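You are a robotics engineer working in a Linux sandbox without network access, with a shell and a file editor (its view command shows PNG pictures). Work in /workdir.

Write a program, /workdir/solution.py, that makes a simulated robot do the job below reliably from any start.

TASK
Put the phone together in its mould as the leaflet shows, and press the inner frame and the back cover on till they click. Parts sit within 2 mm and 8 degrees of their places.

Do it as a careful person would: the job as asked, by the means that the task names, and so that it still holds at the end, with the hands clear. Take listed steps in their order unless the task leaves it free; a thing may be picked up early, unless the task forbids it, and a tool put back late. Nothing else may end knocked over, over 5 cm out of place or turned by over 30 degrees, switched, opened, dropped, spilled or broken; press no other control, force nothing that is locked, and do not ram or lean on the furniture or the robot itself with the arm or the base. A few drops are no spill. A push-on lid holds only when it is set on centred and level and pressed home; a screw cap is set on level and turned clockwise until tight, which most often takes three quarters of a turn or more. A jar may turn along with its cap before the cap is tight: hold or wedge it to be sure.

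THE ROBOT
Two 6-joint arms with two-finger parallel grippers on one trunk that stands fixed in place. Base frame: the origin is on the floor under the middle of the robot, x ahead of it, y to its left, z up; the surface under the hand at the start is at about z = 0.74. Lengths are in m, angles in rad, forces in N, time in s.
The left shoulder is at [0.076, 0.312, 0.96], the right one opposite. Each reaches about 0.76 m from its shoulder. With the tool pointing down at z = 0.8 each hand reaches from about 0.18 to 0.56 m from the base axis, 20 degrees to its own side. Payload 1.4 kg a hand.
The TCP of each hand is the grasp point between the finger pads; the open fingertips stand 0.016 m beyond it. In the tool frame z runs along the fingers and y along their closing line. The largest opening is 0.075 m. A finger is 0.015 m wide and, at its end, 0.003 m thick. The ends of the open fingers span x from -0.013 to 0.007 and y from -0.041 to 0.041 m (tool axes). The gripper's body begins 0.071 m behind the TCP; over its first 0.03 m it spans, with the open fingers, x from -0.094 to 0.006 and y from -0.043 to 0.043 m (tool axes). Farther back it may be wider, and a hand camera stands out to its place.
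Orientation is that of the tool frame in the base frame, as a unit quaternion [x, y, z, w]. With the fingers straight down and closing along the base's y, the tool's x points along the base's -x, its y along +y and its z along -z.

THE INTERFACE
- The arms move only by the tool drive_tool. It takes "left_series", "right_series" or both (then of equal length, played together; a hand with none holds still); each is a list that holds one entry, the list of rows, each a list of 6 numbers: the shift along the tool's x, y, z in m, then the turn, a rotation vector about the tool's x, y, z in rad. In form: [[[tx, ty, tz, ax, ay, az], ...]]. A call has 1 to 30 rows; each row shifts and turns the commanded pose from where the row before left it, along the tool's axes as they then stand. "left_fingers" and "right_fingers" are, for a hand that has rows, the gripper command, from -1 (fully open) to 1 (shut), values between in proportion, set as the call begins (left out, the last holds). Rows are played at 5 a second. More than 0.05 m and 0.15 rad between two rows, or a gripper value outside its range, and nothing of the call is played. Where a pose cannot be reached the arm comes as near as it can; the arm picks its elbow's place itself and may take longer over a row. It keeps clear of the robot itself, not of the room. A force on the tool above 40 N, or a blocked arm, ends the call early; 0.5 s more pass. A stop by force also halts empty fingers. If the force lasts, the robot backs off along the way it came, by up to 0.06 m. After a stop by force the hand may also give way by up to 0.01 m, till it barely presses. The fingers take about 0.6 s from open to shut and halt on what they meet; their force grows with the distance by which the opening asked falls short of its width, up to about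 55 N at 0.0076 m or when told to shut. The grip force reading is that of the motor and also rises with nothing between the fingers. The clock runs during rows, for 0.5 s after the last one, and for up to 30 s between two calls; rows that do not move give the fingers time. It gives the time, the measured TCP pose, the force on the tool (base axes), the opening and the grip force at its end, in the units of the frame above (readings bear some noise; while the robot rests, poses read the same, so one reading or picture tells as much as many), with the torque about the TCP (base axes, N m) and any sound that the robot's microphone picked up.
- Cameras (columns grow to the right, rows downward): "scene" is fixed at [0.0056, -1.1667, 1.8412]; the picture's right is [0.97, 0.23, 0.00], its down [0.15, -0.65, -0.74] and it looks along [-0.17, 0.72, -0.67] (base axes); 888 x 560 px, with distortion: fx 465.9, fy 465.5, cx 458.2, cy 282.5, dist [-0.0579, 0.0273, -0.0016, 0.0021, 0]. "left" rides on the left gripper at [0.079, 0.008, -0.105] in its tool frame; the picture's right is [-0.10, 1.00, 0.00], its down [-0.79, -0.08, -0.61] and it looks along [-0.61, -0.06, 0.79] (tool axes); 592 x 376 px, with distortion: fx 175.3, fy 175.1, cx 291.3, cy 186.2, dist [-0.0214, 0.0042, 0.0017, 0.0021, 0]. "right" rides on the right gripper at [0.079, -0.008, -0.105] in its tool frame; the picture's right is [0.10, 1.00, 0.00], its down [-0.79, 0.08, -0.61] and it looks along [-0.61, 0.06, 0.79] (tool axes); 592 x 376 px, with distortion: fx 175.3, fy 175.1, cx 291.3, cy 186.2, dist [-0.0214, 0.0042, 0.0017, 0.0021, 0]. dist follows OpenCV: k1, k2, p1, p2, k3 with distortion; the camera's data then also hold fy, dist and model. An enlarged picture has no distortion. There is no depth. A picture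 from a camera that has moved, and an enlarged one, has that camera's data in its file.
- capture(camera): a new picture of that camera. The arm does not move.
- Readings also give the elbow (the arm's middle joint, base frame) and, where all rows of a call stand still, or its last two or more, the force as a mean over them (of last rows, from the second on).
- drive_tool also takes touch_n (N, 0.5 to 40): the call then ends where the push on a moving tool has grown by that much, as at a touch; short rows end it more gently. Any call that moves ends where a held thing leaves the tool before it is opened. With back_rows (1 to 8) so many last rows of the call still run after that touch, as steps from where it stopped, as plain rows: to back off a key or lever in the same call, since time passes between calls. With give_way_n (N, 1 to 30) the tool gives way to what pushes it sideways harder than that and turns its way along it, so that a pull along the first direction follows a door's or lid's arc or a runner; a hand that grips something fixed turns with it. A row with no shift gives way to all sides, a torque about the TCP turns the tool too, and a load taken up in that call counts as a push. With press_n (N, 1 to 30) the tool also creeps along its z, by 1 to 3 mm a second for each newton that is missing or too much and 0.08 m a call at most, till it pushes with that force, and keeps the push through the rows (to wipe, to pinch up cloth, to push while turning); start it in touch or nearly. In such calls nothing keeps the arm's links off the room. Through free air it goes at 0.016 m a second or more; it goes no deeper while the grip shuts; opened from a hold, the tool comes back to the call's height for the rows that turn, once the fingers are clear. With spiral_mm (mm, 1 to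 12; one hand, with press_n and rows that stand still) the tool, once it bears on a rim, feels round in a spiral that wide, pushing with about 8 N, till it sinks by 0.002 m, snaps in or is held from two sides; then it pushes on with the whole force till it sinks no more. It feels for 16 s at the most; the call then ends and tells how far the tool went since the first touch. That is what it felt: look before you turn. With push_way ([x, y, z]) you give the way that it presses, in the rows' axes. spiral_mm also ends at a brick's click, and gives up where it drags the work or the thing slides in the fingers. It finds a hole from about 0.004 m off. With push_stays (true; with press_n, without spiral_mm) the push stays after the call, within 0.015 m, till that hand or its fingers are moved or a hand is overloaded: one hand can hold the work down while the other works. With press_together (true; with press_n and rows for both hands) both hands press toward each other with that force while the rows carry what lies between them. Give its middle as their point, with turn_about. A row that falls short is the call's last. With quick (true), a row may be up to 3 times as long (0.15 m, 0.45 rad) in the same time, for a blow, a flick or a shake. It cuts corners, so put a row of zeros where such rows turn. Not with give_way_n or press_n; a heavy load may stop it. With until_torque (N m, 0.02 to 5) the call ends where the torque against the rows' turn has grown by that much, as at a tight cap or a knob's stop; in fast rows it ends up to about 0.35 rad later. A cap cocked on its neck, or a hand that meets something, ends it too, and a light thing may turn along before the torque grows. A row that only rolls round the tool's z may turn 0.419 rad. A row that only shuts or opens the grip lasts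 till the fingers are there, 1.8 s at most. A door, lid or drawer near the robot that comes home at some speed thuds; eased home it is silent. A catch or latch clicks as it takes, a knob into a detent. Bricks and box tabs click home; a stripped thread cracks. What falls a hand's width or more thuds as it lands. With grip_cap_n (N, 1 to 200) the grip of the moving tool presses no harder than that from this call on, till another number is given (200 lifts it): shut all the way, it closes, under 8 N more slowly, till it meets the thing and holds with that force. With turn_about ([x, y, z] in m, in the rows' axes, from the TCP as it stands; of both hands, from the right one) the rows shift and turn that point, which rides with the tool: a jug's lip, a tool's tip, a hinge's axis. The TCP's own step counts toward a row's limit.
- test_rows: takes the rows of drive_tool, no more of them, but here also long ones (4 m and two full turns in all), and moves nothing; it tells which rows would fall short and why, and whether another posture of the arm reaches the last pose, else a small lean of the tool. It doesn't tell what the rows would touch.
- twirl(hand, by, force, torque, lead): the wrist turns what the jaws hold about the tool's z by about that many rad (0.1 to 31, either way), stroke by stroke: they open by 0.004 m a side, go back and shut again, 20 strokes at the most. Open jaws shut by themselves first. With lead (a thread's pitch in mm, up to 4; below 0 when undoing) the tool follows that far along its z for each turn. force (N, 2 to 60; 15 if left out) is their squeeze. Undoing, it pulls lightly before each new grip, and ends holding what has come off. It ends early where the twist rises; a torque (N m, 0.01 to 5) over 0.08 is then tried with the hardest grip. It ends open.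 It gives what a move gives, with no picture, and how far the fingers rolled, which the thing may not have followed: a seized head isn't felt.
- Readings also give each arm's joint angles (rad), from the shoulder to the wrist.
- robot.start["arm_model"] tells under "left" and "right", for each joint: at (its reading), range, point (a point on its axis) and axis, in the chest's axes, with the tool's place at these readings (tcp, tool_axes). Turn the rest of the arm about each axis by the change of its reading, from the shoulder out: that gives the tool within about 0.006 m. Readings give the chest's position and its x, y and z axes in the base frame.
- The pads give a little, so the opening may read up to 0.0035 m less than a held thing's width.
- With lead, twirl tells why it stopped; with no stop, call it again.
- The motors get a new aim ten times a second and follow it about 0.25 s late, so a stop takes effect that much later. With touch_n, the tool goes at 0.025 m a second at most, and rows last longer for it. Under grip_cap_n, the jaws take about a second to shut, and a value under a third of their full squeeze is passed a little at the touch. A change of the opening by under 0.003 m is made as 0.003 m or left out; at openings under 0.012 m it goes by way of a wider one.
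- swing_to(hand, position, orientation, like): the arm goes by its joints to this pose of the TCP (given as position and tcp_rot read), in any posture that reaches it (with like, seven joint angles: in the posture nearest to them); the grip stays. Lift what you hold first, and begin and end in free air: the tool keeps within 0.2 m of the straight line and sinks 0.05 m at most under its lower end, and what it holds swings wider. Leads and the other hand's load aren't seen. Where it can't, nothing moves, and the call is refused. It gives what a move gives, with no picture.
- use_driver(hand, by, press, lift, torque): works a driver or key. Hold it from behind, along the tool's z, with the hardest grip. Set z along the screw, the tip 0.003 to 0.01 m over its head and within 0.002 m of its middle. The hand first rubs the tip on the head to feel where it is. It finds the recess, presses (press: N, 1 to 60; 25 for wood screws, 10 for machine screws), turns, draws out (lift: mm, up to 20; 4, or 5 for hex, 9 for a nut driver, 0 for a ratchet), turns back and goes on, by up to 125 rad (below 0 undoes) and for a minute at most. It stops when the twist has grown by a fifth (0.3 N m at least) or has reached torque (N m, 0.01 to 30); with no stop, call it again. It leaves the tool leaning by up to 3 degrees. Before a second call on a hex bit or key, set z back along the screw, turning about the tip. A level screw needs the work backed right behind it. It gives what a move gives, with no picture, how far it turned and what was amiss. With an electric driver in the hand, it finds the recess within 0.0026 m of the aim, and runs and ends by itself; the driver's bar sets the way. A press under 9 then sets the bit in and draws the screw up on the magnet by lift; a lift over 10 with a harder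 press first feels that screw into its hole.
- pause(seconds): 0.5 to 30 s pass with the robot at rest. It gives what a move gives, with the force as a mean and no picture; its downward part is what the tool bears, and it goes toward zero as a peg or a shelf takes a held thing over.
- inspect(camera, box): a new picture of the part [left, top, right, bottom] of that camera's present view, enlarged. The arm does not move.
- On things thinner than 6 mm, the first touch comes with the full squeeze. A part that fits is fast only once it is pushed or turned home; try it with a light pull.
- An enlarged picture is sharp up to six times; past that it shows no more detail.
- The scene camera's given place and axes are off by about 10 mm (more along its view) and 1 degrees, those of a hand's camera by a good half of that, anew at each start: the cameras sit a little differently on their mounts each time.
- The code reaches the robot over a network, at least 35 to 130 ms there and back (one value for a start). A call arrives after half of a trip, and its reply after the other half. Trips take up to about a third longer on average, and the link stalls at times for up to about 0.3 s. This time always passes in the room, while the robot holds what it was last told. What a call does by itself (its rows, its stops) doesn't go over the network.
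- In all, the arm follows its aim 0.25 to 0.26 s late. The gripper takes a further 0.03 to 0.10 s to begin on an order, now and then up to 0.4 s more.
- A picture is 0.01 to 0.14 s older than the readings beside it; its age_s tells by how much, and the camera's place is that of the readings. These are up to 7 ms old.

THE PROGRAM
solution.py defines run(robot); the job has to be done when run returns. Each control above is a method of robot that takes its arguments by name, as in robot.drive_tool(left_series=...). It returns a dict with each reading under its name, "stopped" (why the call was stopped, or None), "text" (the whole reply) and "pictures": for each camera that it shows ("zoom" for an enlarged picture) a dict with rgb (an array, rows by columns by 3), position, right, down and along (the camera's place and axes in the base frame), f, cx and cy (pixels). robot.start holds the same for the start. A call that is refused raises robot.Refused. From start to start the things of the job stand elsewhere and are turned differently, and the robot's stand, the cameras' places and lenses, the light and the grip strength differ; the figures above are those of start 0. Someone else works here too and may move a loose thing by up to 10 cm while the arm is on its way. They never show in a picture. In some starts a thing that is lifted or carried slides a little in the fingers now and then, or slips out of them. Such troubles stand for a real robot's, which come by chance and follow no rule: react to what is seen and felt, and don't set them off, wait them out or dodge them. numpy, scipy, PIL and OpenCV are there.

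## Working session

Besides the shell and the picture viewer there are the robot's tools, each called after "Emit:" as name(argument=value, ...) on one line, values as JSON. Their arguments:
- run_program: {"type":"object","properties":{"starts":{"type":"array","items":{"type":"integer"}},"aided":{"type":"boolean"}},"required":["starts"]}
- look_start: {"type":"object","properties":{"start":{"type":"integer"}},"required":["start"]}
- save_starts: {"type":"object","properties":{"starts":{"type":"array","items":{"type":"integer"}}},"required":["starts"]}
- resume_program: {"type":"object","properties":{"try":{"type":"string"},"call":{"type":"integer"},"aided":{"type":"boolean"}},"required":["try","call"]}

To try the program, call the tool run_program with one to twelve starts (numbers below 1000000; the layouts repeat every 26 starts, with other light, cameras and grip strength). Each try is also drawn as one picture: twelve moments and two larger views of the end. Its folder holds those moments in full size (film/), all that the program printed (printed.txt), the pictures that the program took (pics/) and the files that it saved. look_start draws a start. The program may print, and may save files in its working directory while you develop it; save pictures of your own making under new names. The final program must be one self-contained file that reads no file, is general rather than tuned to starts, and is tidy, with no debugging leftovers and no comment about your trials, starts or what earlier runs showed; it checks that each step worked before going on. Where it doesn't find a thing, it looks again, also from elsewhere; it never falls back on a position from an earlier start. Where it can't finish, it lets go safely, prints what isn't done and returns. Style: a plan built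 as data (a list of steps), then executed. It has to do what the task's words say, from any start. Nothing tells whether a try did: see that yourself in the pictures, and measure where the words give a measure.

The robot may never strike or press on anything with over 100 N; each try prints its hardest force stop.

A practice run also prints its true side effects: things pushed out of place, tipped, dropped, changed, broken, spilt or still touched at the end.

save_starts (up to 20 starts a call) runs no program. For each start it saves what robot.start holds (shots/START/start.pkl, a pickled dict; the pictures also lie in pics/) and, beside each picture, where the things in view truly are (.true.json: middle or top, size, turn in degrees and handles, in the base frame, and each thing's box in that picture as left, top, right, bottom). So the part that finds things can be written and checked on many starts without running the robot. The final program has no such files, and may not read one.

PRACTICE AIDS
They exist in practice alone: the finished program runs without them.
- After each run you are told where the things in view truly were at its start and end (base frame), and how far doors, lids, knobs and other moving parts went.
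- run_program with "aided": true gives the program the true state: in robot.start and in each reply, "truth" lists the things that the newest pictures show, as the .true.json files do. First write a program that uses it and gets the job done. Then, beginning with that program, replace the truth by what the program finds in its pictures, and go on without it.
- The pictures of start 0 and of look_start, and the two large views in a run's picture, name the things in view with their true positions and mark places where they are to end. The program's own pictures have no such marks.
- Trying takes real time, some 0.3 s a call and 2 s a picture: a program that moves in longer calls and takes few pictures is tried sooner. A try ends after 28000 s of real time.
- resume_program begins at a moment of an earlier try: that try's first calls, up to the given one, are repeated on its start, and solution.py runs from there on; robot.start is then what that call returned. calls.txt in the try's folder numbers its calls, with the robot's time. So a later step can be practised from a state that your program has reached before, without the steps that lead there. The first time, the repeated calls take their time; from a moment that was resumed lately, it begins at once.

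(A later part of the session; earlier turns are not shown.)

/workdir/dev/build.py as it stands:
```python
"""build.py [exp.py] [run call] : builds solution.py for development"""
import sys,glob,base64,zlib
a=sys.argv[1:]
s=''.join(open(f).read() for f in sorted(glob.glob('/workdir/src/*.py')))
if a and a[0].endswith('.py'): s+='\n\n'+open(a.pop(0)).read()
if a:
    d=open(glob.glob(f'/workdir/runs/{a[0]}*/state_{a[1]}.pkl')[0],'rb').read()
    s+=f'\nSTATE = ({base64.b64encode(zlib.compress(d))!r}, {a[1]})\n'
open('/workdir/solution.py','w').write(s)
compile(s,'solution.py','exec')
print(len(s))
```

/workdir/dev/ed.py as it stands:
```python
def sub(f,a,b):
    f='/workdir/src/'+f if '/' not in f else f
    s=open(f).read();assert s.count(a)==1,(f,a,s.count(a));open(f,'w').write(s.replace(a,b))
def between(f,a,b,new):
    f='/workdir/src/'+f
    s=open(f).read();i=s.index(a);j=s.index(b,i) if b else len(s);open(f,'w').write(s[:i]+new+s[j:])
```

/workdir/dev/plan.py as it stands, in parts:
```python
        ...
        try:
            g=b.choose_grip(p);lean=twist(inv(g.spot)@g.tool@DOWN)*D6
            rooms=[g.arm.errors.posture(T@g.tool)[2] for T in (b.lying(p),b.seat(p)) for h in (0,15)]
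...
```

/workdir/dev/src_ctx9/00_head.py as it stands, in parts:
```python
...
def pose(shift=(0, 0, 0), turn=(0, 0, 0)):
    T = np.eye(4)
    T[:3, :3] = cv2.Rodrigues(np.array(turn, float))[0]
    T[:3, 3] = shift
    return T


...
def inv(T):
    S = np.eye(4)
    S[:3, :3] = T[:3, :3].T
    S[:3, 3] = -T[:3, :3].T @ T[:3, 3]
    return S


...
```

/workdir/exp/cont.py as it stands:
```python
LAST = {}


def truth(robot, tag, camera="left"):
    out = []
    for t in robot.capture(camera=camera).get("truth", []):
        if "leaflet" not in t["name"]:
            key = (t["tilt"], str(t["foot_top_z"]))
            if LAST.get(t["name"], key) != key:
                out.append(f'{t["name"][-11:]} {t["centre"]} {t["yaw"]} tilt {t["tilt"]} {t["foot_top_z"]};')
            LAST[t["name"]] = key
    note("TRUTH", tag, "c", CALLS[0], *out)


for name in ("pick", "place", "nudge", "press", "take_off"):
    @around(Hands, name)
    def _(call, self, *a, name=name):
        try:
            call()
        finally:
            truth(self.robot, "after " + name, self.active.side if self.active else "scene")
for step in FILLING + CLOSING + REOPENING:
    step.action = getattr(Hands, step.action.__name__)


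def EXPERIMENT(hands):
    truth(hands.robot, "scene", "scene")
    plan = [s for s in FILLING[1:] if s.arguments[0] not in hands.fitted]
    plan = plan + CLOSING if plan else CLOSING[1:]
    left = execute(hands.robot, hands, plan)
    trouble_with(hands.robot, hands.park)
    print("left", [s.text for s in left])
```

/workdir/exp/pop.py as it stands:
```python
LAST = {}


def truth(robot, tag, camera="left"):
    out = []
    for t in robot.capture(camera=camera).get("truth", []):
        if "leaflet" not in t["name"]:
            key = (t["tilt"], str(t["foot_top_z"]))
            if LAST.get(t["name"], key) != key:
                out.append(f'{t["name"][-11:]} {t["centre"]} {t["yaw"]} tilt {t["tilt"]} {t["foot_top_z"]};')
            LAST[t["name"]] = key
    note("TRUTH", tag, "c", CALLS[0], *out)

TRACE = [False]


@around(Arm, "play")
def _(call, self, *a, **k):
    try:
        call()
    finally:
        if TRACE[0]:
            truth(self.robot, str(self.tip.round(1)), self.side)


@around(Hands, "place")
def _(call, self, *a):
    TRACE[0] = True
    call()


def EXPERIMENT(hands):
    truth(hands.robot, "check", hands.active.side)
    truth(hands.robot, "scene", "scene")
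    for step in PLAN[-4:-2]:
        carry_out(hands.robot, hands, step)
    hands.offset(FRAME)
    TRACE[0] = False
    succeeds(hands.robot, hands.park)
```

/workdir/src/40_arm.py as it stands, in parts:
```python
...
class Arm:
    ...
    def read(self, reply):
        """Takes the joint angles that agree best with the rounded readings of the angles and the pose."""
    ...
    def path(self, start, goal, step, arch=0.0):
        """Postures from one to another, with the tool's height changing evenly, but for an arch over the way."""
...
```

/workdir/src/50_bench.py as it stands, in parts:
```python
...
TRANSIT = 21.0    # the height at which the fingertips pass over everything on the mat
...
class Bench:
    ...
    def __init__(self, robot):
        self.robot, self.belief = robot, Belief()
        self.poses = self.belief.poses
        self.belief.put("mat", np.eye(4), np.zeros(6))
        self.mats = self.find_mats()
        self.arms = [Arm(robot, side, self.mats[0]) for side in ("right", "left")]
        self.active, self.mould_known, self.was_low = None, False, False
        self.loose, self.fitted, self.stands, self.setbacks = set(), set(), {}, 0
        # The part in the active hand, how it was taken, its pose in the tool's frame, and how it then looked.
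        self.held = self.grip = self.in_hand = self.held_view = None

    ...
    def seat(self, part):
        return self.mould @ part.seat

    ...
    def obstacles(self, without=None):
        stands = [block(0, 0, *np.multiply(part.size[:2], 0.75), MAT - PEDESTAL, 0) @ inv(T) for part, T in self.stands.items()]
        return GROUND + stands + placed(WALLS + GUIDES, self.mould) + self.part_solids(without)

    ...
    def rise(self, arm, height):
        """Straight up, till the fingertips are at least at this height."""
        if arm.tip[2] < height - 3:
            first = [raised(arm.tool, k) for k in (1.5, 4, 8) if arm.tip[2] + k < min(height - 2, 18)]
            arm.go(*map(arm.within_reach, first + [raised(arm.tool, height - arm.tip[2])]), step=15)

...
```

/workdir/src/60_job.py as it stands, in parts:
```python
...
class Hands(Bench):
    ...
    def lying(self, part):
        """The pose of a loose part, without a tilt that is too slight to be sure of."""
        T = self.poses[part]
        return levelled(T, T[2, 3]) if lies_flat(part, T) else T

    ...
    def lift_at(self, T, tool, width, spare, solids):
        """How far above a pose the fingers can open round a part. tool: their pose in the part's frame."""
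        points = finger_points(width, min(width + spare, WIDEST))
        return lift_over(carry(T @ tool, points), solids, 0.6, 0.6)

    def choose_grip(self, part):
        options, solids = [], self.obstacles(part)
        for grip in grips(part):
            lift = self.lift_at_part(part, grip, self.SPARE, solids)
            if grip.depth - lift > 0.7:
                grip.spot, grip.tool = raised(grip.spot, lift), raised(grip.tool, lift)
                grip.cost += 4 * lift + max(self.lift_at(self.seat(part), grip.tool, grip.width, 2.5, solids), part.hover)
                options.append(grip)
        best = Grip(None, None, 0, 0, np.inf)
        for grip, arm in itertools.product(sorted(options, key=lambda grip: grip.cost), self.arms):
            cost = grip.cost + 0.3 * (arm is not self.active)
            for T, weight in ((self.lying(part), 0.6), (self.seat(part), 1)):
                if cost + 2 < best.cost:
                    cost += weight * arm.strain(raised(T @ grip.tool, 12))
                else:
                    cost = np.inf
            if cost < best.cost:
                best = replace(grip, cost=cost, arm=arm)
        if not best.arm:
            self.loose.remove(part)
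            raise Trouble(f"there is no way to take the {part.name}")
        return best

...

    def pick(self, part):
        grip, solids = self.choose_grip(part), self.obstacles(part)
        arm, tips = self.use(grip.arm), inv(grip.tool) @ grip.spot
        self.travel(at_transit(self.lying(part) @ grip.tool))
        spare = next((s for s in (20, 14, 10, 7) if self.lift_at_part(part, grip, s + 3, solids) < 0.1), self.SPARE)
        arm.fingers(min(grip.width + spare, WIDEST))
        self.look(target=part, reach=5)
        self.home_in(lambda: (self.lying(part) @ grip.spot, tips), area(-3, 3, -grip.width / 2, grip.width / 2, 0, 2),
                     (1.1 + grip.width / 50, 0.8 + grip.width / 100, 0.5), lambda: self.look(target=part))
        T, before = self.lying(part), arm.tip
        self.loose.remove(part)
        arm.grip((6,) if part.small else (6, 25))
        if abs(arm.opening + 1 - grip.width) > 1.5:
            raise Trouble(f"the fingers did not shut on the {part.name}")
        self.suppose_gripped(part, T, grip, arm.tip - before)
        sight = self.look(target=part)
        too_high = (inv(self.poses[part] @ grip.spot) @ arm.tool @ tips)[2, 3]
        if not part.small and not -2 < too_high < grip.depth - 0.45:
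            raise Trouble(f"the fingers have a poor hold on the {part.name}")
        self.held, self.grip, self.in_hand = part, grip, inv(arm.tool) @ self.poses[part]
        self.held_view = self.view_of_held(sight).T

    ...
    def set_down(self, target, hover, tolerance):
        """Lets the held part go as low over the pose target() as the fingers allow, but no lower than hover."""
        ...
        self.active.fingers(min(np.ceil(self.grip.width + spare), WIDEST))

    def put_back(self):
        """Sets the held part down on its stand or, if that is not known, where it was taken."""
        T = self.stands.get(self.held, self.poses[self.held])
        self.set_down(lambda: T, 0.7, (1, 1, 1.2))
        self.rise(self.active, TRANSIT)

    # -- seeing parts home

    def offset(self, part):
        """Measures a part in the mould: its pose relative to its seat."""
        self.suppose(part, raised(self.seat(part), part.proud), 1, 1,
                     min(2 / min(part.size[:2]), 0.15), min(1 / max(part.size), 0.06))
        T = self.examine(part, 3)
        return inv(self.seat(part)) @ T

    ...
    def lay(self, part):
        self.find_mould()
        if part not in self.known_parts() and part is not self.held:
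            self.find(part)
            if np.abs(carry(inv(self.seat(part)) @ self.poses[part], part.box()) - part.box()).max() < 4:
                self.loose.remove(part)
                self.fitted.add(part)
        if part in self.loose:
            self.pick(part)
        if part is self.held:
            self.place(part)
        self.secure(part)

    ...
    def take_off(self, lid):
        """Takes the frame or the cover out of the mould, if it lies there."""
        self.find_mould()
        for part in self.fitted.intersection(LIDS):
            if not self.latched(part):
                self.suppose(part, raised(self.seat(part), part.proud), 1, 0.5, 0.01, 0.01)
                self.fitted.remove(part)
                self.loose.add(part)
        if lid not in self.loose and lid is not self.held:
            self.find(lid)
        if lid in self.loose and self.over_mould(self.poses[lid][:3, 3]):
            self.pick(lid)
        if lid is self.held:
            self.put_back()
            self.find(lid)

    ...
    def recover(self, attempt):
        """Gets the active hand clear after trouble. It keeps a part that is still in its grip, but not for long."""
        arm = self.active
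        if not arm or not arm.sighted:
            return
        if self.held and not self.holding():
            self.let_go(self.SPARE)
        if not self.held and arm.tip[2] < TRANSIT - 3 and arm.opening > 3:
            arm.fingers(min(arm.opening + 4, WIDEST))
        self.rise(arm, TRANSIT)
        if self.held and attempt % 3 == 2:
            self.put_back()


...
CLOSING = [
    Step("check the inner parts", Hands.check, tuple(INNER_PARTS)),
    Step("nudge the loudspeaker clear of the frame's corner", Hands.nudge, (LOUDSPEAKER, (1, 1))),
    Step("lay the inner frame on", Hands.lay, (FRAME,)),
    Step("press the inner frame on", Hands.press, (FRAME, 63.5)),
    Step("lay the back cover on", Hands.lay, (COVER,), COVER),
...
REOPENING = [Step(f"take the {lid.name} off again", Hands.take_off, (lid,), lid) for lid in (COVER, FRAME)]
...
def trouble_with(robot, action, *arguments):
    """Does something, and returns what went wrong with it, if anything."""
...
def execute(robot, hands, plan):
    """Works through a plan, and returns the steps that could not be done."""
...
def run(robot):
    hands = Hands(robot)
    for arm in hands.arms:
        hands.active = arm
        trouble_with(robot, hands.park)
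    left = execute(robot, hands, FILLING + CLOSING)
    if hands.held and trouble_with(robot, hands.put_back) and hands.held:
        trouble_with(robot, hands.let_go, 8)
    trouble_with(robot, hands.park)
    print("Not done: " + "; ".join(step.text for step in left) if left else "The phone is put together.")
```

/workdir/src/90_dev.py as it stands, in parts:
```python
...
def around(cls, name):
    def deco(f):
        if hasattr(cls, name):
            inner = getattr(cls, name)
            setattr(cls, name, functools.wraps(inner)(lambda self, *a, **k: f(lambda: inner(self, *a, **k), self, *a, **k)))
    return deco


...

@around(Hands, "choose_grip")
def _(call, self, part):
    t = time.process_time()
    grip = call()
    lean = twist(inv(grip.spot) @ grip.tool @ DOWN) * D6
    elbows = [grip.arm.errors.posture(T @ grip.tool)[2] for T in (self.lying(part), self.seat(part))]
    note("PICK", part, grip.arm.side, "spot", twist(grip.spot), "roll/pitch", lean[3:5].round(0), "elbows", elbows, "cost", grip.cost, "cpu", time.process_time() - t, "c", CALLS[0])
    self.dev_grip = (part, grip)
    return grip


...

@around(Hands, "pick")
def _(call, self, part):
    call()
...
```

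```bash
cd /workdir; cut -c1-230 runs/043_start119/log.txt | grep -v AIM
```

```text
TRUTH scene c 592
STATE nudge 592
  L0l t1020 c595 tip [-74.2 -68.9  32.5] d [0.7 0.3 0.2] mou 0.67/224 mat 1.00/35 lou 1.00/60 [-59.22 -41.68 1.71 0.33 -0.13 0.27] 
  L1l t1022 c598 tip [-72.7   2.7  32.9] d [ 0.3 -0.5  1.5] mou 0.77/331 !mat 0.62/16 lou 1.00/60 [-59.27 -41.72 1.78 0.24 -0.08 0.30] 
  OFFSET loudspeaker [0.14 -0.35 -0.22 0.24 -0.08 0.00] sd z 0.20 c 598
  L2l t1028 c601 tip [-60.4 -41.7  17. ] d [-3.   1.9 -1.4] mou 0.70/223 !mat 0.69/31 
  L3l t1033 c605 tip [-55.  -42.8   8. ] d [-0.4  0.  -0.3] mou 0.69/217 mat 0.74/31 
  L4l t1041 c609 tip [-53.2 -42.7   9.5] d [ 1.4 -0.6  0.3] mou 0.70/223 mat 0.73/33 
  L5l t1050 c613 tip [-53.8 -41.8   9.1] d [-0.1  0.2  0.2] mou 0.69/219 !mat 0.67/30 
  HOPS 7 first [-0.4 -1.1 -4.2] rms [0.9 1.3 1.2] bias [-0.1 -0.1 -0.2 -0.  -0.  -0.1]
  PUSH clicks 0 calls 3 tip [-39.9 -21.9  17.4]
  L6l t1064 c622 tip [-73.4 -70.8  31.5] d [ 0.8 -1.3 -0. ] mou 0.76/259 mat 1.00/28 lou 1.00/60 [-59.54 -41.02 2.43 -0.06 0.20 0.34] 
  L7l t1067 c625 tip [-74.3  -0.1  33.1] d [0.7 0.2 0.3] mou 0.81/343 mat 1.00/24 lou 1.00/60 [-59.30 -40.52 2.02 -0.11 0.14 0.26] 
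  OFFSET loudspeaker [0.45 0.50 0.02 -0.11 0.14 0.02] sd z 0.21 c 625
TRUTH after nudge c 626
STATE inner frame 626
PICK inner frame left spot [51.90 0.00 0.80 0.00 0.00 90.00] roll/pitch [ -0. -24.] elbows (0.93 1.10) cost 17.85 cpu 8.20 c 626
  L8l t1079 c630 tip [-91.2  87.3  23.5] d [ 3.2 -0.1  0.5] all 0.69/298 !mat 0.64/49 !mou 0.50/97 -inn 0.79/231 [-147.70 84.06 -3.20 0.00 0.00 -0.07] 
  L9l t1085 c635 tip [-96.4  88.1   5.4] d [-1.9  0.9  0.2] !all 0.46/255 all 0.69/267 mat 0.80/49 !mou 0.48/81 +inn 0.78/227 [-147.71 83.91 -3.20 0.00 0.00 -0.04] 
  L10l t1091 c639 tip [-95.7  86.6  -1. ] d [ 0.7 -0.5 -0.5] all 0.67/273 mat 0.83/48 !mou 0.54/82 +inn 0.80/231 [-147.71 83.80 -3.20 0.00 0.00 -0.07] 
  L11l t1101 c644 tip [-96.6  87.9   0.5] d [-0.9  0.6  0.6] all 0.71/277 mat 0.81/48 !mou 0.18/71 +inn 0.79/229 [-147.68 83.75 -3.20 0.00 0.00 -0.06] 
  L12l t1115 c651 tip [-95.9  82.9  -4.9] d [ 0.9 -0.9 -0.8] all 0.68/271 mat 0.82/47 !mou 0.51/81 -inn 0.79/227 [-147.66 83.68 -3.20 0.00 0.00 -0.07] 
  L13l t1122 c655 tip [-96.2  86.    0.2] d [0.1 0.3 0.3] all 0.69/277 mat 0.83/49 !mou 0.50/80 -inn 0.81/234 [-147.65 83.66 -3.20 0.00 0.00 -0.06] 
  HOPS 13 first [1.4 0.  1.5] rms [0.9 1.7 2.1] bias [-0.  -0.1  0.1 -0.3  0.   0. ]
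  CLOSED at [-0.84 0.46 0.58 0.00 0.15 0.05] opening 44.20 of 45.40 kick [0.5 2.  0.3]
  L14l t1126 c659 tip [-96.5  87.8   0.4] d [-0.7 -0.2 -0.1] !all 0.48/182 all 0.58/184 !mat 0.46/60 mou 0.84/89 +inn 0.80/223 [-148.43 84.54 -3.19 -0.01 0.25 0.07] 
     held 0.98/137 44.20 [-0.26 -0.01 0.28 0.01 -0.27 -0.00] to seat [-147.62 104.41 -6.69 -0.01 0.25 -0.19]
  IN HAND [-0.08 -0.07 0.96 -0.37 -0.21 0.01]
TRUTH after pick c 660
  L15l t1133 c664 tip [ 46.5 -14.1  20. ] d [-3.7  1.2 -2.5] mou 0.90/179 mat 0.93/99 
     held 0.99/138 44.20 [-0.25 -0.00 0.30 0.02 -0.24 0.00] to seat [-5.21 1.63 12.81 -0.26 0.12 0.09]
  L16l t1138 c669 tip [ 52.6 -17.4  16.4] d [ 1.5 -0.9  0. ] mou 0.88/166 mat 0.93/98 
     held 0.98/137 44.20 [-0.23 0.00 0.29 0.02 -0.23 0.01] to seat [0.87 -1.60 9.18 0.03 0.09 -0.03]
  L17l t1150 c675 tip [ 51.7 -16.3  11.7] d [ 0.5 -0.5 -0. ] mou 0.88/183 mat 0.92/98 
     held 0.99/138 44.20 [-0.21 -0.01 0.12 -0.03 -0.95 0.06] to seat [0.07 -0.72 4.39 0.01 -0.00 -0.03]
  HOPS 5 first [-0.6 -0.7  0.6] rms [1.1 0.5 0.7] bias [-0.   0.1 -0.1 -0.1 -0.1  0. ]
  RELEASE inner frame [0.07 -0.72 4.39 0.01 -0.00 -0.03] spare 8 c 675
     kick [-0.1 -0.8 -0.5]
TRUTH after place c 677 inner frame [0.494, 0.035, 0.761] -90.0 tilt 0 [0.759, 0.762];
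  L18l t1154 c681 tip [ 50.3 -18.3  15.4] d [-0.5  0.3 -0.3] mou 0.89/236 mat 0.93/94 inn 1.00/140 [0.05 -19.43 4.90 0.07 -0.05 0.18] 
  L19l t1160 c686 tip [-9.4 17.8 19.8] d [1.  0.6 1.5] mou 0.87/272 mat 0.94/88 inn 0.99/138 [0.08 -19.37 4.84 0.14 0.01 0.27] 
  OFFSET inner frame [0.23 -0.25 1.34 0.14 0.01 0.00] sd z 0.09 c 686
STATE press inner frame 686
  L20l t1166 c689 tip [ -4.  -20.   19.4] d [0.9 0.7 1.1] mou 0.95/225 mat 1.00/112 
  L21l t1171 c693 tip [ -5.8 -20.2  13.7] d [-0.   0.5  0.1] mou 0.95/221 mat 1.00/110 
  L22l t1174 c695 tip [ -4.7 -19.4  11.2] d [0.9 0.2 0.6] mou 0.96/217 mat 1.00/110 
  HOPS 2 first [-0.7 -1.3 -1.2] rms [0.4 0.  0.1] bias [-0.   0.1 -0.3  0.1 -0.2 -0.1]
  HEARD snap c 698
  PUSH clicks 1 calls 3 tip [ -1.4 -16.6  12.1]
TRUTH after press c 701 inner frame [0.494, 0.035, 0.759] -90.0 tilt 0 [0.758, 0.761];
STATE back cover 701
PICK back cover right spot [53.50 20.00 1.80 0.00 0.00 90.00] roll/pitch [ -0. -27.] elbows (0.92 1.20) cost 16.60 cpu 8.53 c 701
  L23r t1206 c707 tip [201.5 110.3  25. ] d [0.1 2.3 3.6] all 0.75/217 mat 1.00/149 bac 0.88/224 [148.05 84.76 -3.20 0.00 0.00 -0.32] 
  L24r t1212 c712 tip [202.  106.7   3.8] d [-0.3 -0.6 -0.7] all 0.78/171 mat 1.00/91 !bac 0.72/182 [147.97 84.94 -3.25 -0.02 0.02 -0.36] bac 0.74/187 [147.92 84.98 -3.20 0.00 0.00 -0.37] 
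  L25r t1219 c716 tip [201.4 109.1   1.6] d [0.2 0.2 0.5] all 0.78/169 mat 1.00/89 !bac 0.72/181 [147.86 85.20 -3.28 0.00 0.00 -0.34] bac 0.74/187 [147.81 85.22 -3.20 0.00 0.00 -0.25] 
  L26r t1242 c726 tip [200.4 107.9   1.6] d [-0.6 -0.   0. ] all 0.84/185 mat 1.00/93 !bac 0.71/180 [147.78 85.19 -3.19 -0.04 0.02 -0.25] bac 0.72/181 [147.76 85.28 -3.20 0.00 0.00 -0.24] 
  L27r t1259 c734 tip [202.1 109.7   1.5] d [ 0.2 -0.1  0.2] all 0.82/177 mat 1.00/88 !bac 0.71/179 [147.76 85.41 -3.35 -0.01 0.02 -0.26] bac 0.73/183 [147.68 85.35 -3.20 0.00 0.00 -0.24] 
  HOPS 17 first [ 0.6 -0.8 -0.3] rms [0.8 0.8 1.1] bias [ 0.   0.3  0.1 -0.4 -0.  -0.2]
  CLOSED at [0.92 -0.78 0.57 -0.12 -0.06 -0.16] opening 35.00 of 36 kick [-1.1  1.1  0.3]
  L28r t1263 c738 tip [200.7 110.8   1.4] d [-0.2  0.  -0.4] mat 0.72/101 mat 0.72/101 bac 0.92/221 [147.34 85.10 -3.12 -0.78 0.01 0.17] 
     held 0.93/225 35.00 [0.08 0.00 -0.13 0.02 0.08 0.01] to seat [148.07 103.88 -10.62 -0.78 0.01 -0.12]
  IN HAND [1.89 0.06 0.70 0.23 -1.08 -0.42]
TRUTH after pick c 739  back cover [0.598, -0.112, 0.752] -90.0 tilt 0 [0.75, 0.754];
  L29r t1269 c743 tip [55.8  7.4 14.5] d [ 1.5  0.3 -2.4] mou 0.84/163 mat 0.94/132 MOULD MOVED 0.5
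     held 0.93/224 35.00 [-0.03 -0.00 -0.03 -0.05 0.15 0.04] to seat [2.14 1.30 2.05 -0.38 -0.27 0.05]
  L30r t1275 c748 tip [54.4  4.4 17.8] d [-0.8 -0.1 -0.1] mou 0.86/171 mat 0.94/134 
     held 0.99/239 35.00 [-0.01 -0.00 -0.06 -0.06 0.17 0.04] to seat [0.77 -1.80 5.48 -0.30 -0.09 0.14]
  L31r t1284 c753 tip [53.8  5.6 13.5] d [ 0.1  0.1 -0.3] mou 0.68/165 mat 0.94/134 
     held 1.00/241 35.00 [-0.26 0.01 0.33 -0.06 0.59 0.15] to seat [0.05 -0.33 1.16 -0.01 -0.04 -0.04]
  HOPS 4 first [ 1.5 -1.5 -1. ] rms [0.1 0.7 0.8] bias [ 0.   0.  -0.2  0.1 -0.1 -0.1]
  RELEASE back cover [0.05 -0.33 1.16 -0.01 -0.04 -0.04] spare 8 c 753
     kick [-0.4  0.1  0.2]
TRUTH after place c 755  back cover [0.493, 0.035, 0.764] -90.0 tilt 0 [0.763, 0.766];
  L32r t1288 c759 tip [53.2  6.2 19. ] d [0.2 0.3 0.1] mou 0.70/172 mat 0.94/129 bac 0.96/236 [0.52 -19.42 8.67 -0.49 0.10 -0.03] 
  L33r t1291 c762 tip [-15.7   6.2  20.9] d [ 0.7  0.4 -0.4] mou 0.73/188 mat 0.98/160 bac 0.88/221 [0.17 -19.33 8.65 -0.54 0.08 -0.08] MOULD MOVED 0.5
  OFFSET back cover [0.25 0.21 1.15 -0.54 0.08 -0.28] sd z 0.08 c 762
STATE press back cover 762
  L34l t1307 c767 tip [ -8.7 -20.1  21.8] d [-1.9  0.4 -0.5] mou 0.95/243 mat 1.00/113 
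  L35l t1312 c771 tip [ -6.2 -21.7  14.3] d [-0.5  0.5 -0.2] mou 0.96/240 mat 1.00/112 
  L36l t1315 c773 tip [ -4.4 -21.   10.9] d [ 0.4 -0.7 -0. ] mou 0.95/235 mat 1.00/112 
  L37l t1332 c780 tip [ -4.1 -20.4  11.6] d [ 0.9 -0.1 -0.1] mou 0.96/236 mat 1.00/110 
  HOPS 8 first [-0.7 -2.4 -1.3] rms [1.  1.1 1.1] bias [-0.1  0.1 -0.3 -0.  -0.1 -0.1]
  HEARD snap c 783
  PUSH clicks 2 calls 3 tip [ -4.7 -18.7   9.6]
TRUTH after press c 786  back cover [0.494, 0.035, 0.763] -90.0 tilt 0 [0.761, 0.765];
END calls 788 cpu 34.04
```

```bash
cd /workdir; grep -E "STATE|HEARD|PUSH" runs/036_start119/log.txt; python3 - <<'E'
s=open('/workdir/exp/cont.py').read()
i=s.index('def EXPERIMENT')
open('/workdir/exp/pop.py','w').write(s[:i]+'''def EXPERIMENT(hands):
    truth(hands.robot, "scene", "scene")
    hands.arms[0].clicks, hands.arms[1].clicks = 1, 0
    left = execute(hands.robot, hands, CLOSING[-2:])
    trouble_with(hands.robot, hands.park)
    print("left", [s.text for s in left])
''')
E
python3 dev/build.py exp/pop.py 036_start119 745
```

```text
STATE press inner frame 663
STATE back cover 663
STATE back cover 687
STATE press back cover 745
  HEARD snap c 762
  HEARD pop, pop c 763
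  PUSH clicks 1 calls 4 tip [ -2.7 -20.6  10.9]
224470
```

Emit:
resume_program(try="036_start119", call=745, aided=true)

```text
start 119: the program ran to its end; ended at 1476 s after 122 calls; force stops 0; side effects: ph frame is still touched; picture: runs/044_start119/film.png
truly, at the start (base frame, m): green logic board middle [0.438, -0.115, 0.752], turned -87.0 degrees; yellow charging board middle [0.438, 0.175, 0.752], turned -94.0 degrees; large rear camera middle [0.498, -0.105, 0.753], turned -84.0 degrees; small rear camera middle [0.498, -0.165, 0.753], turned -92.0 degrees; earpiece middle [0.413, -0.17, 0.752], turned -94.0 degrees; loudspeaker middle [0.438, 0.235, 0.752], turned -84.0 degrees; slim battery middle [0.601, 0.035, 0.752], turned -87.0 degrees; dark blue inner frame middle [0.598, 0.183, 0.752], turned -90.0 degrees; orange back cover middle [0.598, -0.113, 0.752], turned -90.0 degrees; stripped phone chassis middle [0.493, 0.035, 0.755], turned -90.0 degrees; aluminium phone mould middle [0.493, 0.035, 0.753], turned -90.0 degrees; blue parts mat middle [0.513, 0.035, 0.745], turned -90.0 degrees
truly, at the end (base frame, m): green logic board middle [0.484, -0.011, 0.757], turned -90.0 degrees; yellow charging board middle [0.511, 0.093, 0.758], turned -90.0 degrees; large rear camera middle [0.516, -0.029, 0.758], turned -90.0 degrees; loudspeaker middle [0.473, 0.094, 0.758], turned -90.0 degrees; slim battery middle [0.494, 0.042, 0.758], turned -90.0 degrees; dark blue inner frame middle [0.203, 0.436, 0.956], turned -179.0 degrees; orange back cover middle [0.6, -0.114, 0.752], turned -90.0 degrees
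Trouble: the back cover does not hold
Trouble: the left arm cannot reach [-194.   85.   23.]
Trouble: the left arm cannot reach [-194.   85.   37.]
Trouble: the left arm cannot reach [-194.   85.   37.]
Trouble: the left arm cannot reach [-194.   85.   37.]
Trouble: the left arm cannot reach [-194.   85.   37.]
Trouble: the left arm cannot reach [-194.   85.   37.]
Trouble: the left arm cannot reach [-194.   85.   37.]
Trouble: the left arm cannot reach [-194.   85.   37.]
Trouble: the left arm cannot reach [-194.   85.   37.]
Trouble: the left arm cannot reach [-194.   85.   37.]
Trouble: the left arm cannot reach [-194.   85.   37.]
Trouble: the left arm cannot reach [-194.   85.   37.]
left ['take the inner frame off again', 'check the inner parts', "nudge the loudspeaker clear of the frame's corner", 'lay the inner frame on', 'press the inner frame on', 'lay the back cover on', 'press the back cover on', 'take the hands away']
```

```bash
cd /workdir; cut -c1-230 runs/044_start119/log.txt | grep -v AIM | head -90
```

```text
TRUTH scene c 746
STATE press back cover 746
  L0l t1304 c751 tip [ -8.5 -19.4  18.5] d [-1.8  0.8 -0.3] mou 0.95/241 mat 1.00/114 
  L1l t1310 c755 tip [ -4.3 -19.6  17.2] d [0.  0.3 0.2] mou 0.96/240 mat 1.00/113 
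  L2l t1313 c757 tip [ -4.3 -20.5  11. ] d [ 1.2 -0.7  0. ] mou 0.95/236 mat 1.00/111 
  L3l t1321 c761 tip [ -5.4 -19.4  11.5] d [ 0.4 -0.2  0. ] mou 0.96/237 mat 1.00/112 
  HOPS 5 first [ 0.6 -0.5  1.2] rms [0.6 0.8 0.6] bias [-0.1  0.2 -0.4  0.1 -0.1 -0.1]
  HEARD snap c 764
  HEARD pop, pop c 765
  PUSH clicks -1 calls 3 tip [ -2.2 -14.3  12.7]
TROUBLE the back cover does not hold c 766
TRUTH after press c 767 inner frame [0.494, 0.035, 0.761] -90.0 tilt 0 [0.759, 0.763];  back cover [0.494, 0.035, 0.764] -90.0 tilt 0 [0.762, 0.766];
STATE take off back cover 767
PICK back cover right spot [53.50 20.00 1.80 0.00 0.00 90.00] roll/pitch [ -0. -24.] elbows (1.10 1.11) cost 15.64 cpu 1.51 c 767
  L4r t1347 c773 tip [49.8 -0.  21.1] d [0.2 0.1 0.7] mou 0.87/212 mat 0.95/123 bac 0.94/189 [0.56 -19.30 9.02 -0.14 0.19 -0.07] 
  L5r t1352 c778 tip [55.   2.7 15.2] d [ 0.5  0.3 -0.2] mou 0.86/216 mat 0.94/121 bac 0.95/190 [0.63 -19.32 9.05 -0.20 0.16 -0.13] 
  L6r t1356 c781 tip [54.6  1.9 13.3] d [-0.7 -0.3  0.3] mou 0.79/195 mat 0.94/119 !bac 0.61/120 [0.31 -19.34 9.11 -0.13 0.09 -0.07] bac 0.86/171 [0.44 -19.00 9.06 -0.22 0.13 0.56] 
  L7r t1376 c790 tip [53.6  5.1 12.9] d [-0.9 -0.6 -0.2] mou 0.71/176 mat 0.95/121 bac 0.86/171 [0.55 -19.17 9.07 -0.23 0.11 0.48] 
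  HOPS 9 first [ 0.4 -1.4 -1.5] rms [0.9 1.2 0.8] bias [ 0.   0.  -0.1 -0.1  0.  -0. ]
  CLOSED at [0.60 0.27 -0.00 0.32 0.01 0.38] opening 35.00 of 36 kick [-0.3 -0.3 -0.2]
  L8r t1380 c794 tip [54.1  5.5 13.1] d [0.8 0.6 0.4] mou 0.86/214 mat 0.94/126 bac 0.97/180 [0.85 -19.13 9.18 -0.23 0.06 0.46] 
     held 0.94/223 35.00 [-0.48 -0.00 0.76 -0.07 0.50 0.05] to seat [0.37 0.42 1.68 -0.23 0.06 0.18]
  IN HAND [0.92 0.04 0.21 0.16 -0.31 0.34]
TRUTH after pick c 795
  L9r t1386 c799 tip [200.3 107.6  17.8] d [-1.2 -0.1  0.6] all 0.91/87 mat 0.99/84 mou 1.00/14 
     held 0.94/222 35.00 [-0.39 -0.00 0.62 -0.06 0.50 0.03] to seat [146.93 101.88 6.58 -0.50 0.15 -0.32]
  L10r t1392 c804 tip [202.7 108.4   5.5] d [-0.1  0.7  0.9] all 0.99/93 mat 1.00/88 
     held 0.95/224 35.00 [-0.43 -0.01 0.68 -0.05 0.52 0.05] to seat [149.36 102.82 -6.02 -0.26 -0.07 -0.44]
  L11r t1406 c811 tip [202.6 110.6   2.4] d [0.7 0.3 0.3] all 1.00/89 mat 1.00/88 
     held 0.93/221 35.00 [-0.40 -0.02 0.62 -0.07 0.76 0.09] to seat [149.31 104.86 -9.30 -0.02 -0.14 -0.32]
  HOPS 6 first [ 1.3 -1.8 -1.3] rms [0.8 0.6 1.2] bias [ 0.  -0.1 -0.2 -0.  -0.1 -0.1]
  RELEASE back cover [149.31 104.86 -9.30 -0.02 -0.14 -0.32] spare 8 c 811
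     kick [-0.2  0.2 -1.6]
  L12r t1414 c820 tip [195.8 -51.4 151.9] d [ 0.6 -0.4 -0.4] all 0.86/726 mat 1.00/429 mou 0.91/265 -rul 1.00/87 
cand back cover ((0.89 148.81 87.22 -4.08 0.28) (0.38 42.03 6.16 -13.60 -179.97) (0.26 190.17 151.30 -1.89 -90.30))
  L13r t1421 c823 tip [193.8 -47.5  33. ] d [-0.6  0.4  0.6] all 0.78/495 mat 0.79/270 mou 0.93/163 -rul 0.88/66 bac 0.92/200 [148.50 89.43 -4.06 -0.78 0.20 0.83] 
  L14r t1424 c826 tip [230.6  14.2  33.2] d [0.4 0.5 0.7] all 0.79/499 !mat 0.64/183 mou 0.96/244 -bac 0.87/202 [148.53 88.23 -3.71 -0.86 -0.07 0.14] 
TRUTH after take_off c 827  back cover [0.6, -0.114, 0.752] -90.0 tilt 0 [0.75, 0.753];
STATE take off inner frame 827
PICK inner frame left spot [-45.00 0.00 0.80 0.00 0.00 180.00] roll/pitch [ 0. -0.] elbows (1.31 1.30) cost 11.10 cpu 1.44 c 827
  L15l t1439 c833 tip [-48.8 -17.4  20.3] d [-0.6  0.6  0.3] mou 0.89/152 mat 1.00/78 inn 1.00/95 [1.02 -19.20 5.46 -0.22 0.32 0.20] 
  L16l t1444 c838 tip [-43.7 -20.7  10.3] d [ 1.3 -0.5  0.2] mou 0.95/142 mat 1.00/77 inn 1.00/101 [1.00 -19.23 5.54 -0.28 0.24 0.21] 
  L17l t1450 c842 tip [-44.8 -20.5   5.7] d [-0.2 -0.2 -0.5] mou 0.96/136 mat 1.00/75 inn 1.00/95 [1.01 -19.24 5.56 -0.28 0.22 0.22] 
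  L18l t1459 c847 tip [-45.2 -18.5   6.7] d [-1.2  1.   0.5] mou 0.93/133 mat 1.00/77 inn 1.00/95 [1.01 -19.25 5.57 -0.28 0.22 0.22] 
  HOPS 6 first [-0.9 -0.9 -0.2] rms [0.7 1.5 1.4] bias [-0.1 -0.  -0.  -0.3 -0.1 -0.1]
  CLOSED at [1.18 -0.95 0.36 0.07 -0.03 0.14] opening 67.10 of 68 kick [0.6 0.1 0.1]
  L19l t1462 c851 tip [-44.8 -19.1   6.6] d [-0.2 -0.7 -0.2] !mou 0.51/161 !mou 0.51/161 mou 0.51/161 mat 1.00/74 inn 1.00/95 [1.09 -18.99 5.67 -0.05 0.07 0.26] 
     held 1.00/97 67.10 [-0.01 0.00 0.04 -0.00 -0.08 0.00] to seat [0.70 0.11 2.17 -0.05 0.07 0.01]
  IN HAND [0.91 -0.11 0.03 0.01 0.13 0.11]
TRUTH after pick c 852 loudspeaker [0.473, 0.094, 0.758] -90.0 tilt 1 [0.755, 0.76];
  L20l t1468 c856 tip [-191.4   86.8   26.4] d [ 3.6 -1.3 -0.1] !mat 0.60/60 mat 0.69/62 mat 0.72/64 rul 1.00/17 
     held 1.00/97 67.10 [-0.02 -0.01 0.01 -0.00 -0.08 -0.00] to seat [-145.40 106.26 22.07 1.98 -0.06 -0.54]
TROUBLE the left arm cannot reach [-194.   85.   23.] c 856
  HOPS 0 first [] rms  bias [-0.  -0.3  1.1 -0.8 -0.3 -0.1]
TRUTH after take_off c 857 loudspeaker [0.473, 0.094, 0.758] -90.0 tilt 0 [0.755, 0.76]; inner frame [0.599, 0.18, 0.783] -90.0 tilt 2 [0.779, 0.786];
STATE take off inner frame 857
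TROUBLE the left arm cannot reach [-194.   85.   37.] c 857
TRUTH after take_off c 858
STATE take off inner frame 858
TROUBLE the left arm cannot reach [-194.   85.   37.] c 858
TRUTH after take_off c 859
TROUBLE the left arm cannot reach [-194.   85.   37.] c 859
STATE take off inner frame 859
TROUBLE the left arm cannot reach [-194.   85.   37.] c 859
TRUTH after take_off c 860
STATE take off inner frame 860
TROUBLE the left arm cannot reach [-194.   85.   37.] c 860
TRUTH after take_off c 861
STATE take off inner frame 861
TROUBLE the left arm cannot reach [-194.   85.   37.] c 861
TRUTH after take_off c 862
TROUBLE the left arm cannot reach [-194.   85.   37.] c 862
STATE take off inner frame 862
TROUBLE the left arm cannot reach [-194.   85.   37.] c 862
TRUTH after take_off c 863
STATE take off inner frame 863
TROUBLE the left arm cannot reach [-194.   85.   37.] c 863
TRUTH after take_off c 864
STATE take off inner frame 864
TROUBLE the left arm cannot reach [-194.   85.   37.] c 864
TRUTH after take_off c 865
TROUBLE the left arm cannot reach [-194.   85.   37.] c 865
END calls 867 cpu 15.31
```

```bash
cd /workdir; python3 - <<'E'
import sys
sys.path.insert(0,'dev')
from ed import *
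f='60_job.py'
sub(f,'''    def choose_grip(self, part):
''','''    def choose_grip(self, part, goal):
        """The least awkward way to take a part and bring it to a pose."""
''')
sub(f,'max(self.lift_at(self.seat(part), grip.tool, grip.width, 2.5, solids), part.hover)','max(self.lift_at(goal, grip.tool, grip.width, 2.5, solids), part.hover)')
sub(f,'((self.lying(part), 0.6), (self.seat(part), 1))','((self.lying(part), 0.6), (goal, 1))')
sub(f,'''    def pick(self, part):
        grip, solids = self.choose_grip(part), self.obstacles(part)''','''    def pick(self, part, goal):
        grip, solids = self.choose_grip(part, goal), self.obstacles(part)''')
sub(f,'''        self.loose.remove(part)
        arm.grip(''','''        self.loose.remove(part)
        self.stands.setdefault(part, T)
        arm.grip(''')
sub(f,'''        self.held, self.grip, self.in_hand = part, grip, inv(arm.tool) @ self.poses[part]
''','''        self.held, self.taken_at, self.grip, self.in_hand = part, T, grip, inv(arm.tool) @ self.poses[part]
''')
between(f,'    def put_back(self):','    # -- seeing parts home','''    def put_down(self, T):
        self.set_down(lambda: T, 0.7, (1, 1, 1.2))
        self.rise(self.active, TRANSIT)

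''')
sub(f,'''            self.pick(part)
''','''            self.pick(part, self.seat(part))
''')
sub(f,'''            self.pick(lid)
        if lid is self.held:
            self.put_back()
''','''            self.pick(lid, self.stands[lid])
        if lid is self.held:
            self.put_down(self.stands[lid])
''')
sub(f,'''attempt % 3 == 2:
            self.put_back()''','''attempt % 3 == 2:
            self.put_down(self.taken_at)''')
sub(f,'trouble_with(robot, hands.put_back)','trouble_with(robot, hands.put_down, hands.taken_at)')
sub('50_bench.py','''        # The part in the active hand, how it was taken, its pose in the tool's frame, and how it then looked.
        self.held = self.grip = self.in_hand = self.held_view = None''','''        # The part in the active hand, where and how it was taken, its pose in the tool's frame, and how it then looked.
        self.held = self.taken_at = self.grip = self.in_hand = self.held_view = None''')
f='90_dev.py'
sub(f,'''@around(Hands, "choose_grip")
def _(call, self, part):''','''@around(Hands, "choose_grip")
def _(call, self, part, goal):''')
sub(f,'for T in (self.lying(part), self.seat(part))]','for T in (self.lying(part), goal)]')
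sub(f,'''@around(Hands, "pick")
def _(call, self, part):''','''@around(Hands, "pick")
def _(call, self, part, goal):''')
sub('dev/plan.py','b.choose_grip(p)','b.choose_grip(p,b.seat(p))')
s=open('exp/pop.py').read().replace('''    hands.arms[0].clicks, hands.arms[1].clicks = 1, 0
    left = execute(hands.robot, hands, CLOSING[-2:])''','''    left = execute(hands.robot, hands, REOPENING[1:] + CLOSING)''')
open('exp/pop2.py','w').write(s)
E
python3 dev/build.py exp/pop2.py 044_start119 827
```

```text
199011
```

Emit:
resume_program(try="044_start119", call=827, aided=true)

```text
start 119: the program ran to its end; ended at 2400 s after 789 calls; force stops 0; side effects: none; picture: runs/045_start119/film.png
truly, at the start (base frame, m): green logic board middle [0.438, -0.115, 0.752], turned -87.0 degrees; yellow charging board middle [0.438, 0.175, 0.752], turned -94.0 degrees; large rear camera middle [0.498, -0.105, 0.753], turned -84.0 degrees; small rear camera middle [0.498, -0.165, 0.753], turned -92.0 degrees; earpiece middle [0.413, -0.17, 0.752], turned -94.0 degrees; loudspeaker middle [0.438, 0.235, 0.752], turned -84.0 degrees; slim battery middle [0.601, 0.035, 0.752], turned -87.0 degrees; dark blue inner frame middle [0.598, 0.183, 0.752], turned -90.0 degrees; orange back cover middle [0.598, -0.113, 0.752], turned -90.0 degrees; stripped phone chassis middle [0.493, 0.035, 0.755], turned -90.0 degrees; aluminium phone mould middle [0.493, 0.035, 0.753], turned -90.0 degrees; blue parts mat middle [0.513, 0.035, 0.745], turned -90.0 degrees
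truly, at the end (base frame, m): dark blue inner frame middle [0.493, 0.035, 0.759], turned -90.0 degrees; orange back cover middle [0.493, 0.035, 0.763], turned -90.0 degrees
Trouble: the large camera is not where it was
Trouble: the large camera was not found
Trouble: the large camera was not found
Trouble: the large camera was not found
Trouble: the large camera was not found
Trouble: there is no way to take the large camera
Trouble: there is no way to take the large camera
left []
```

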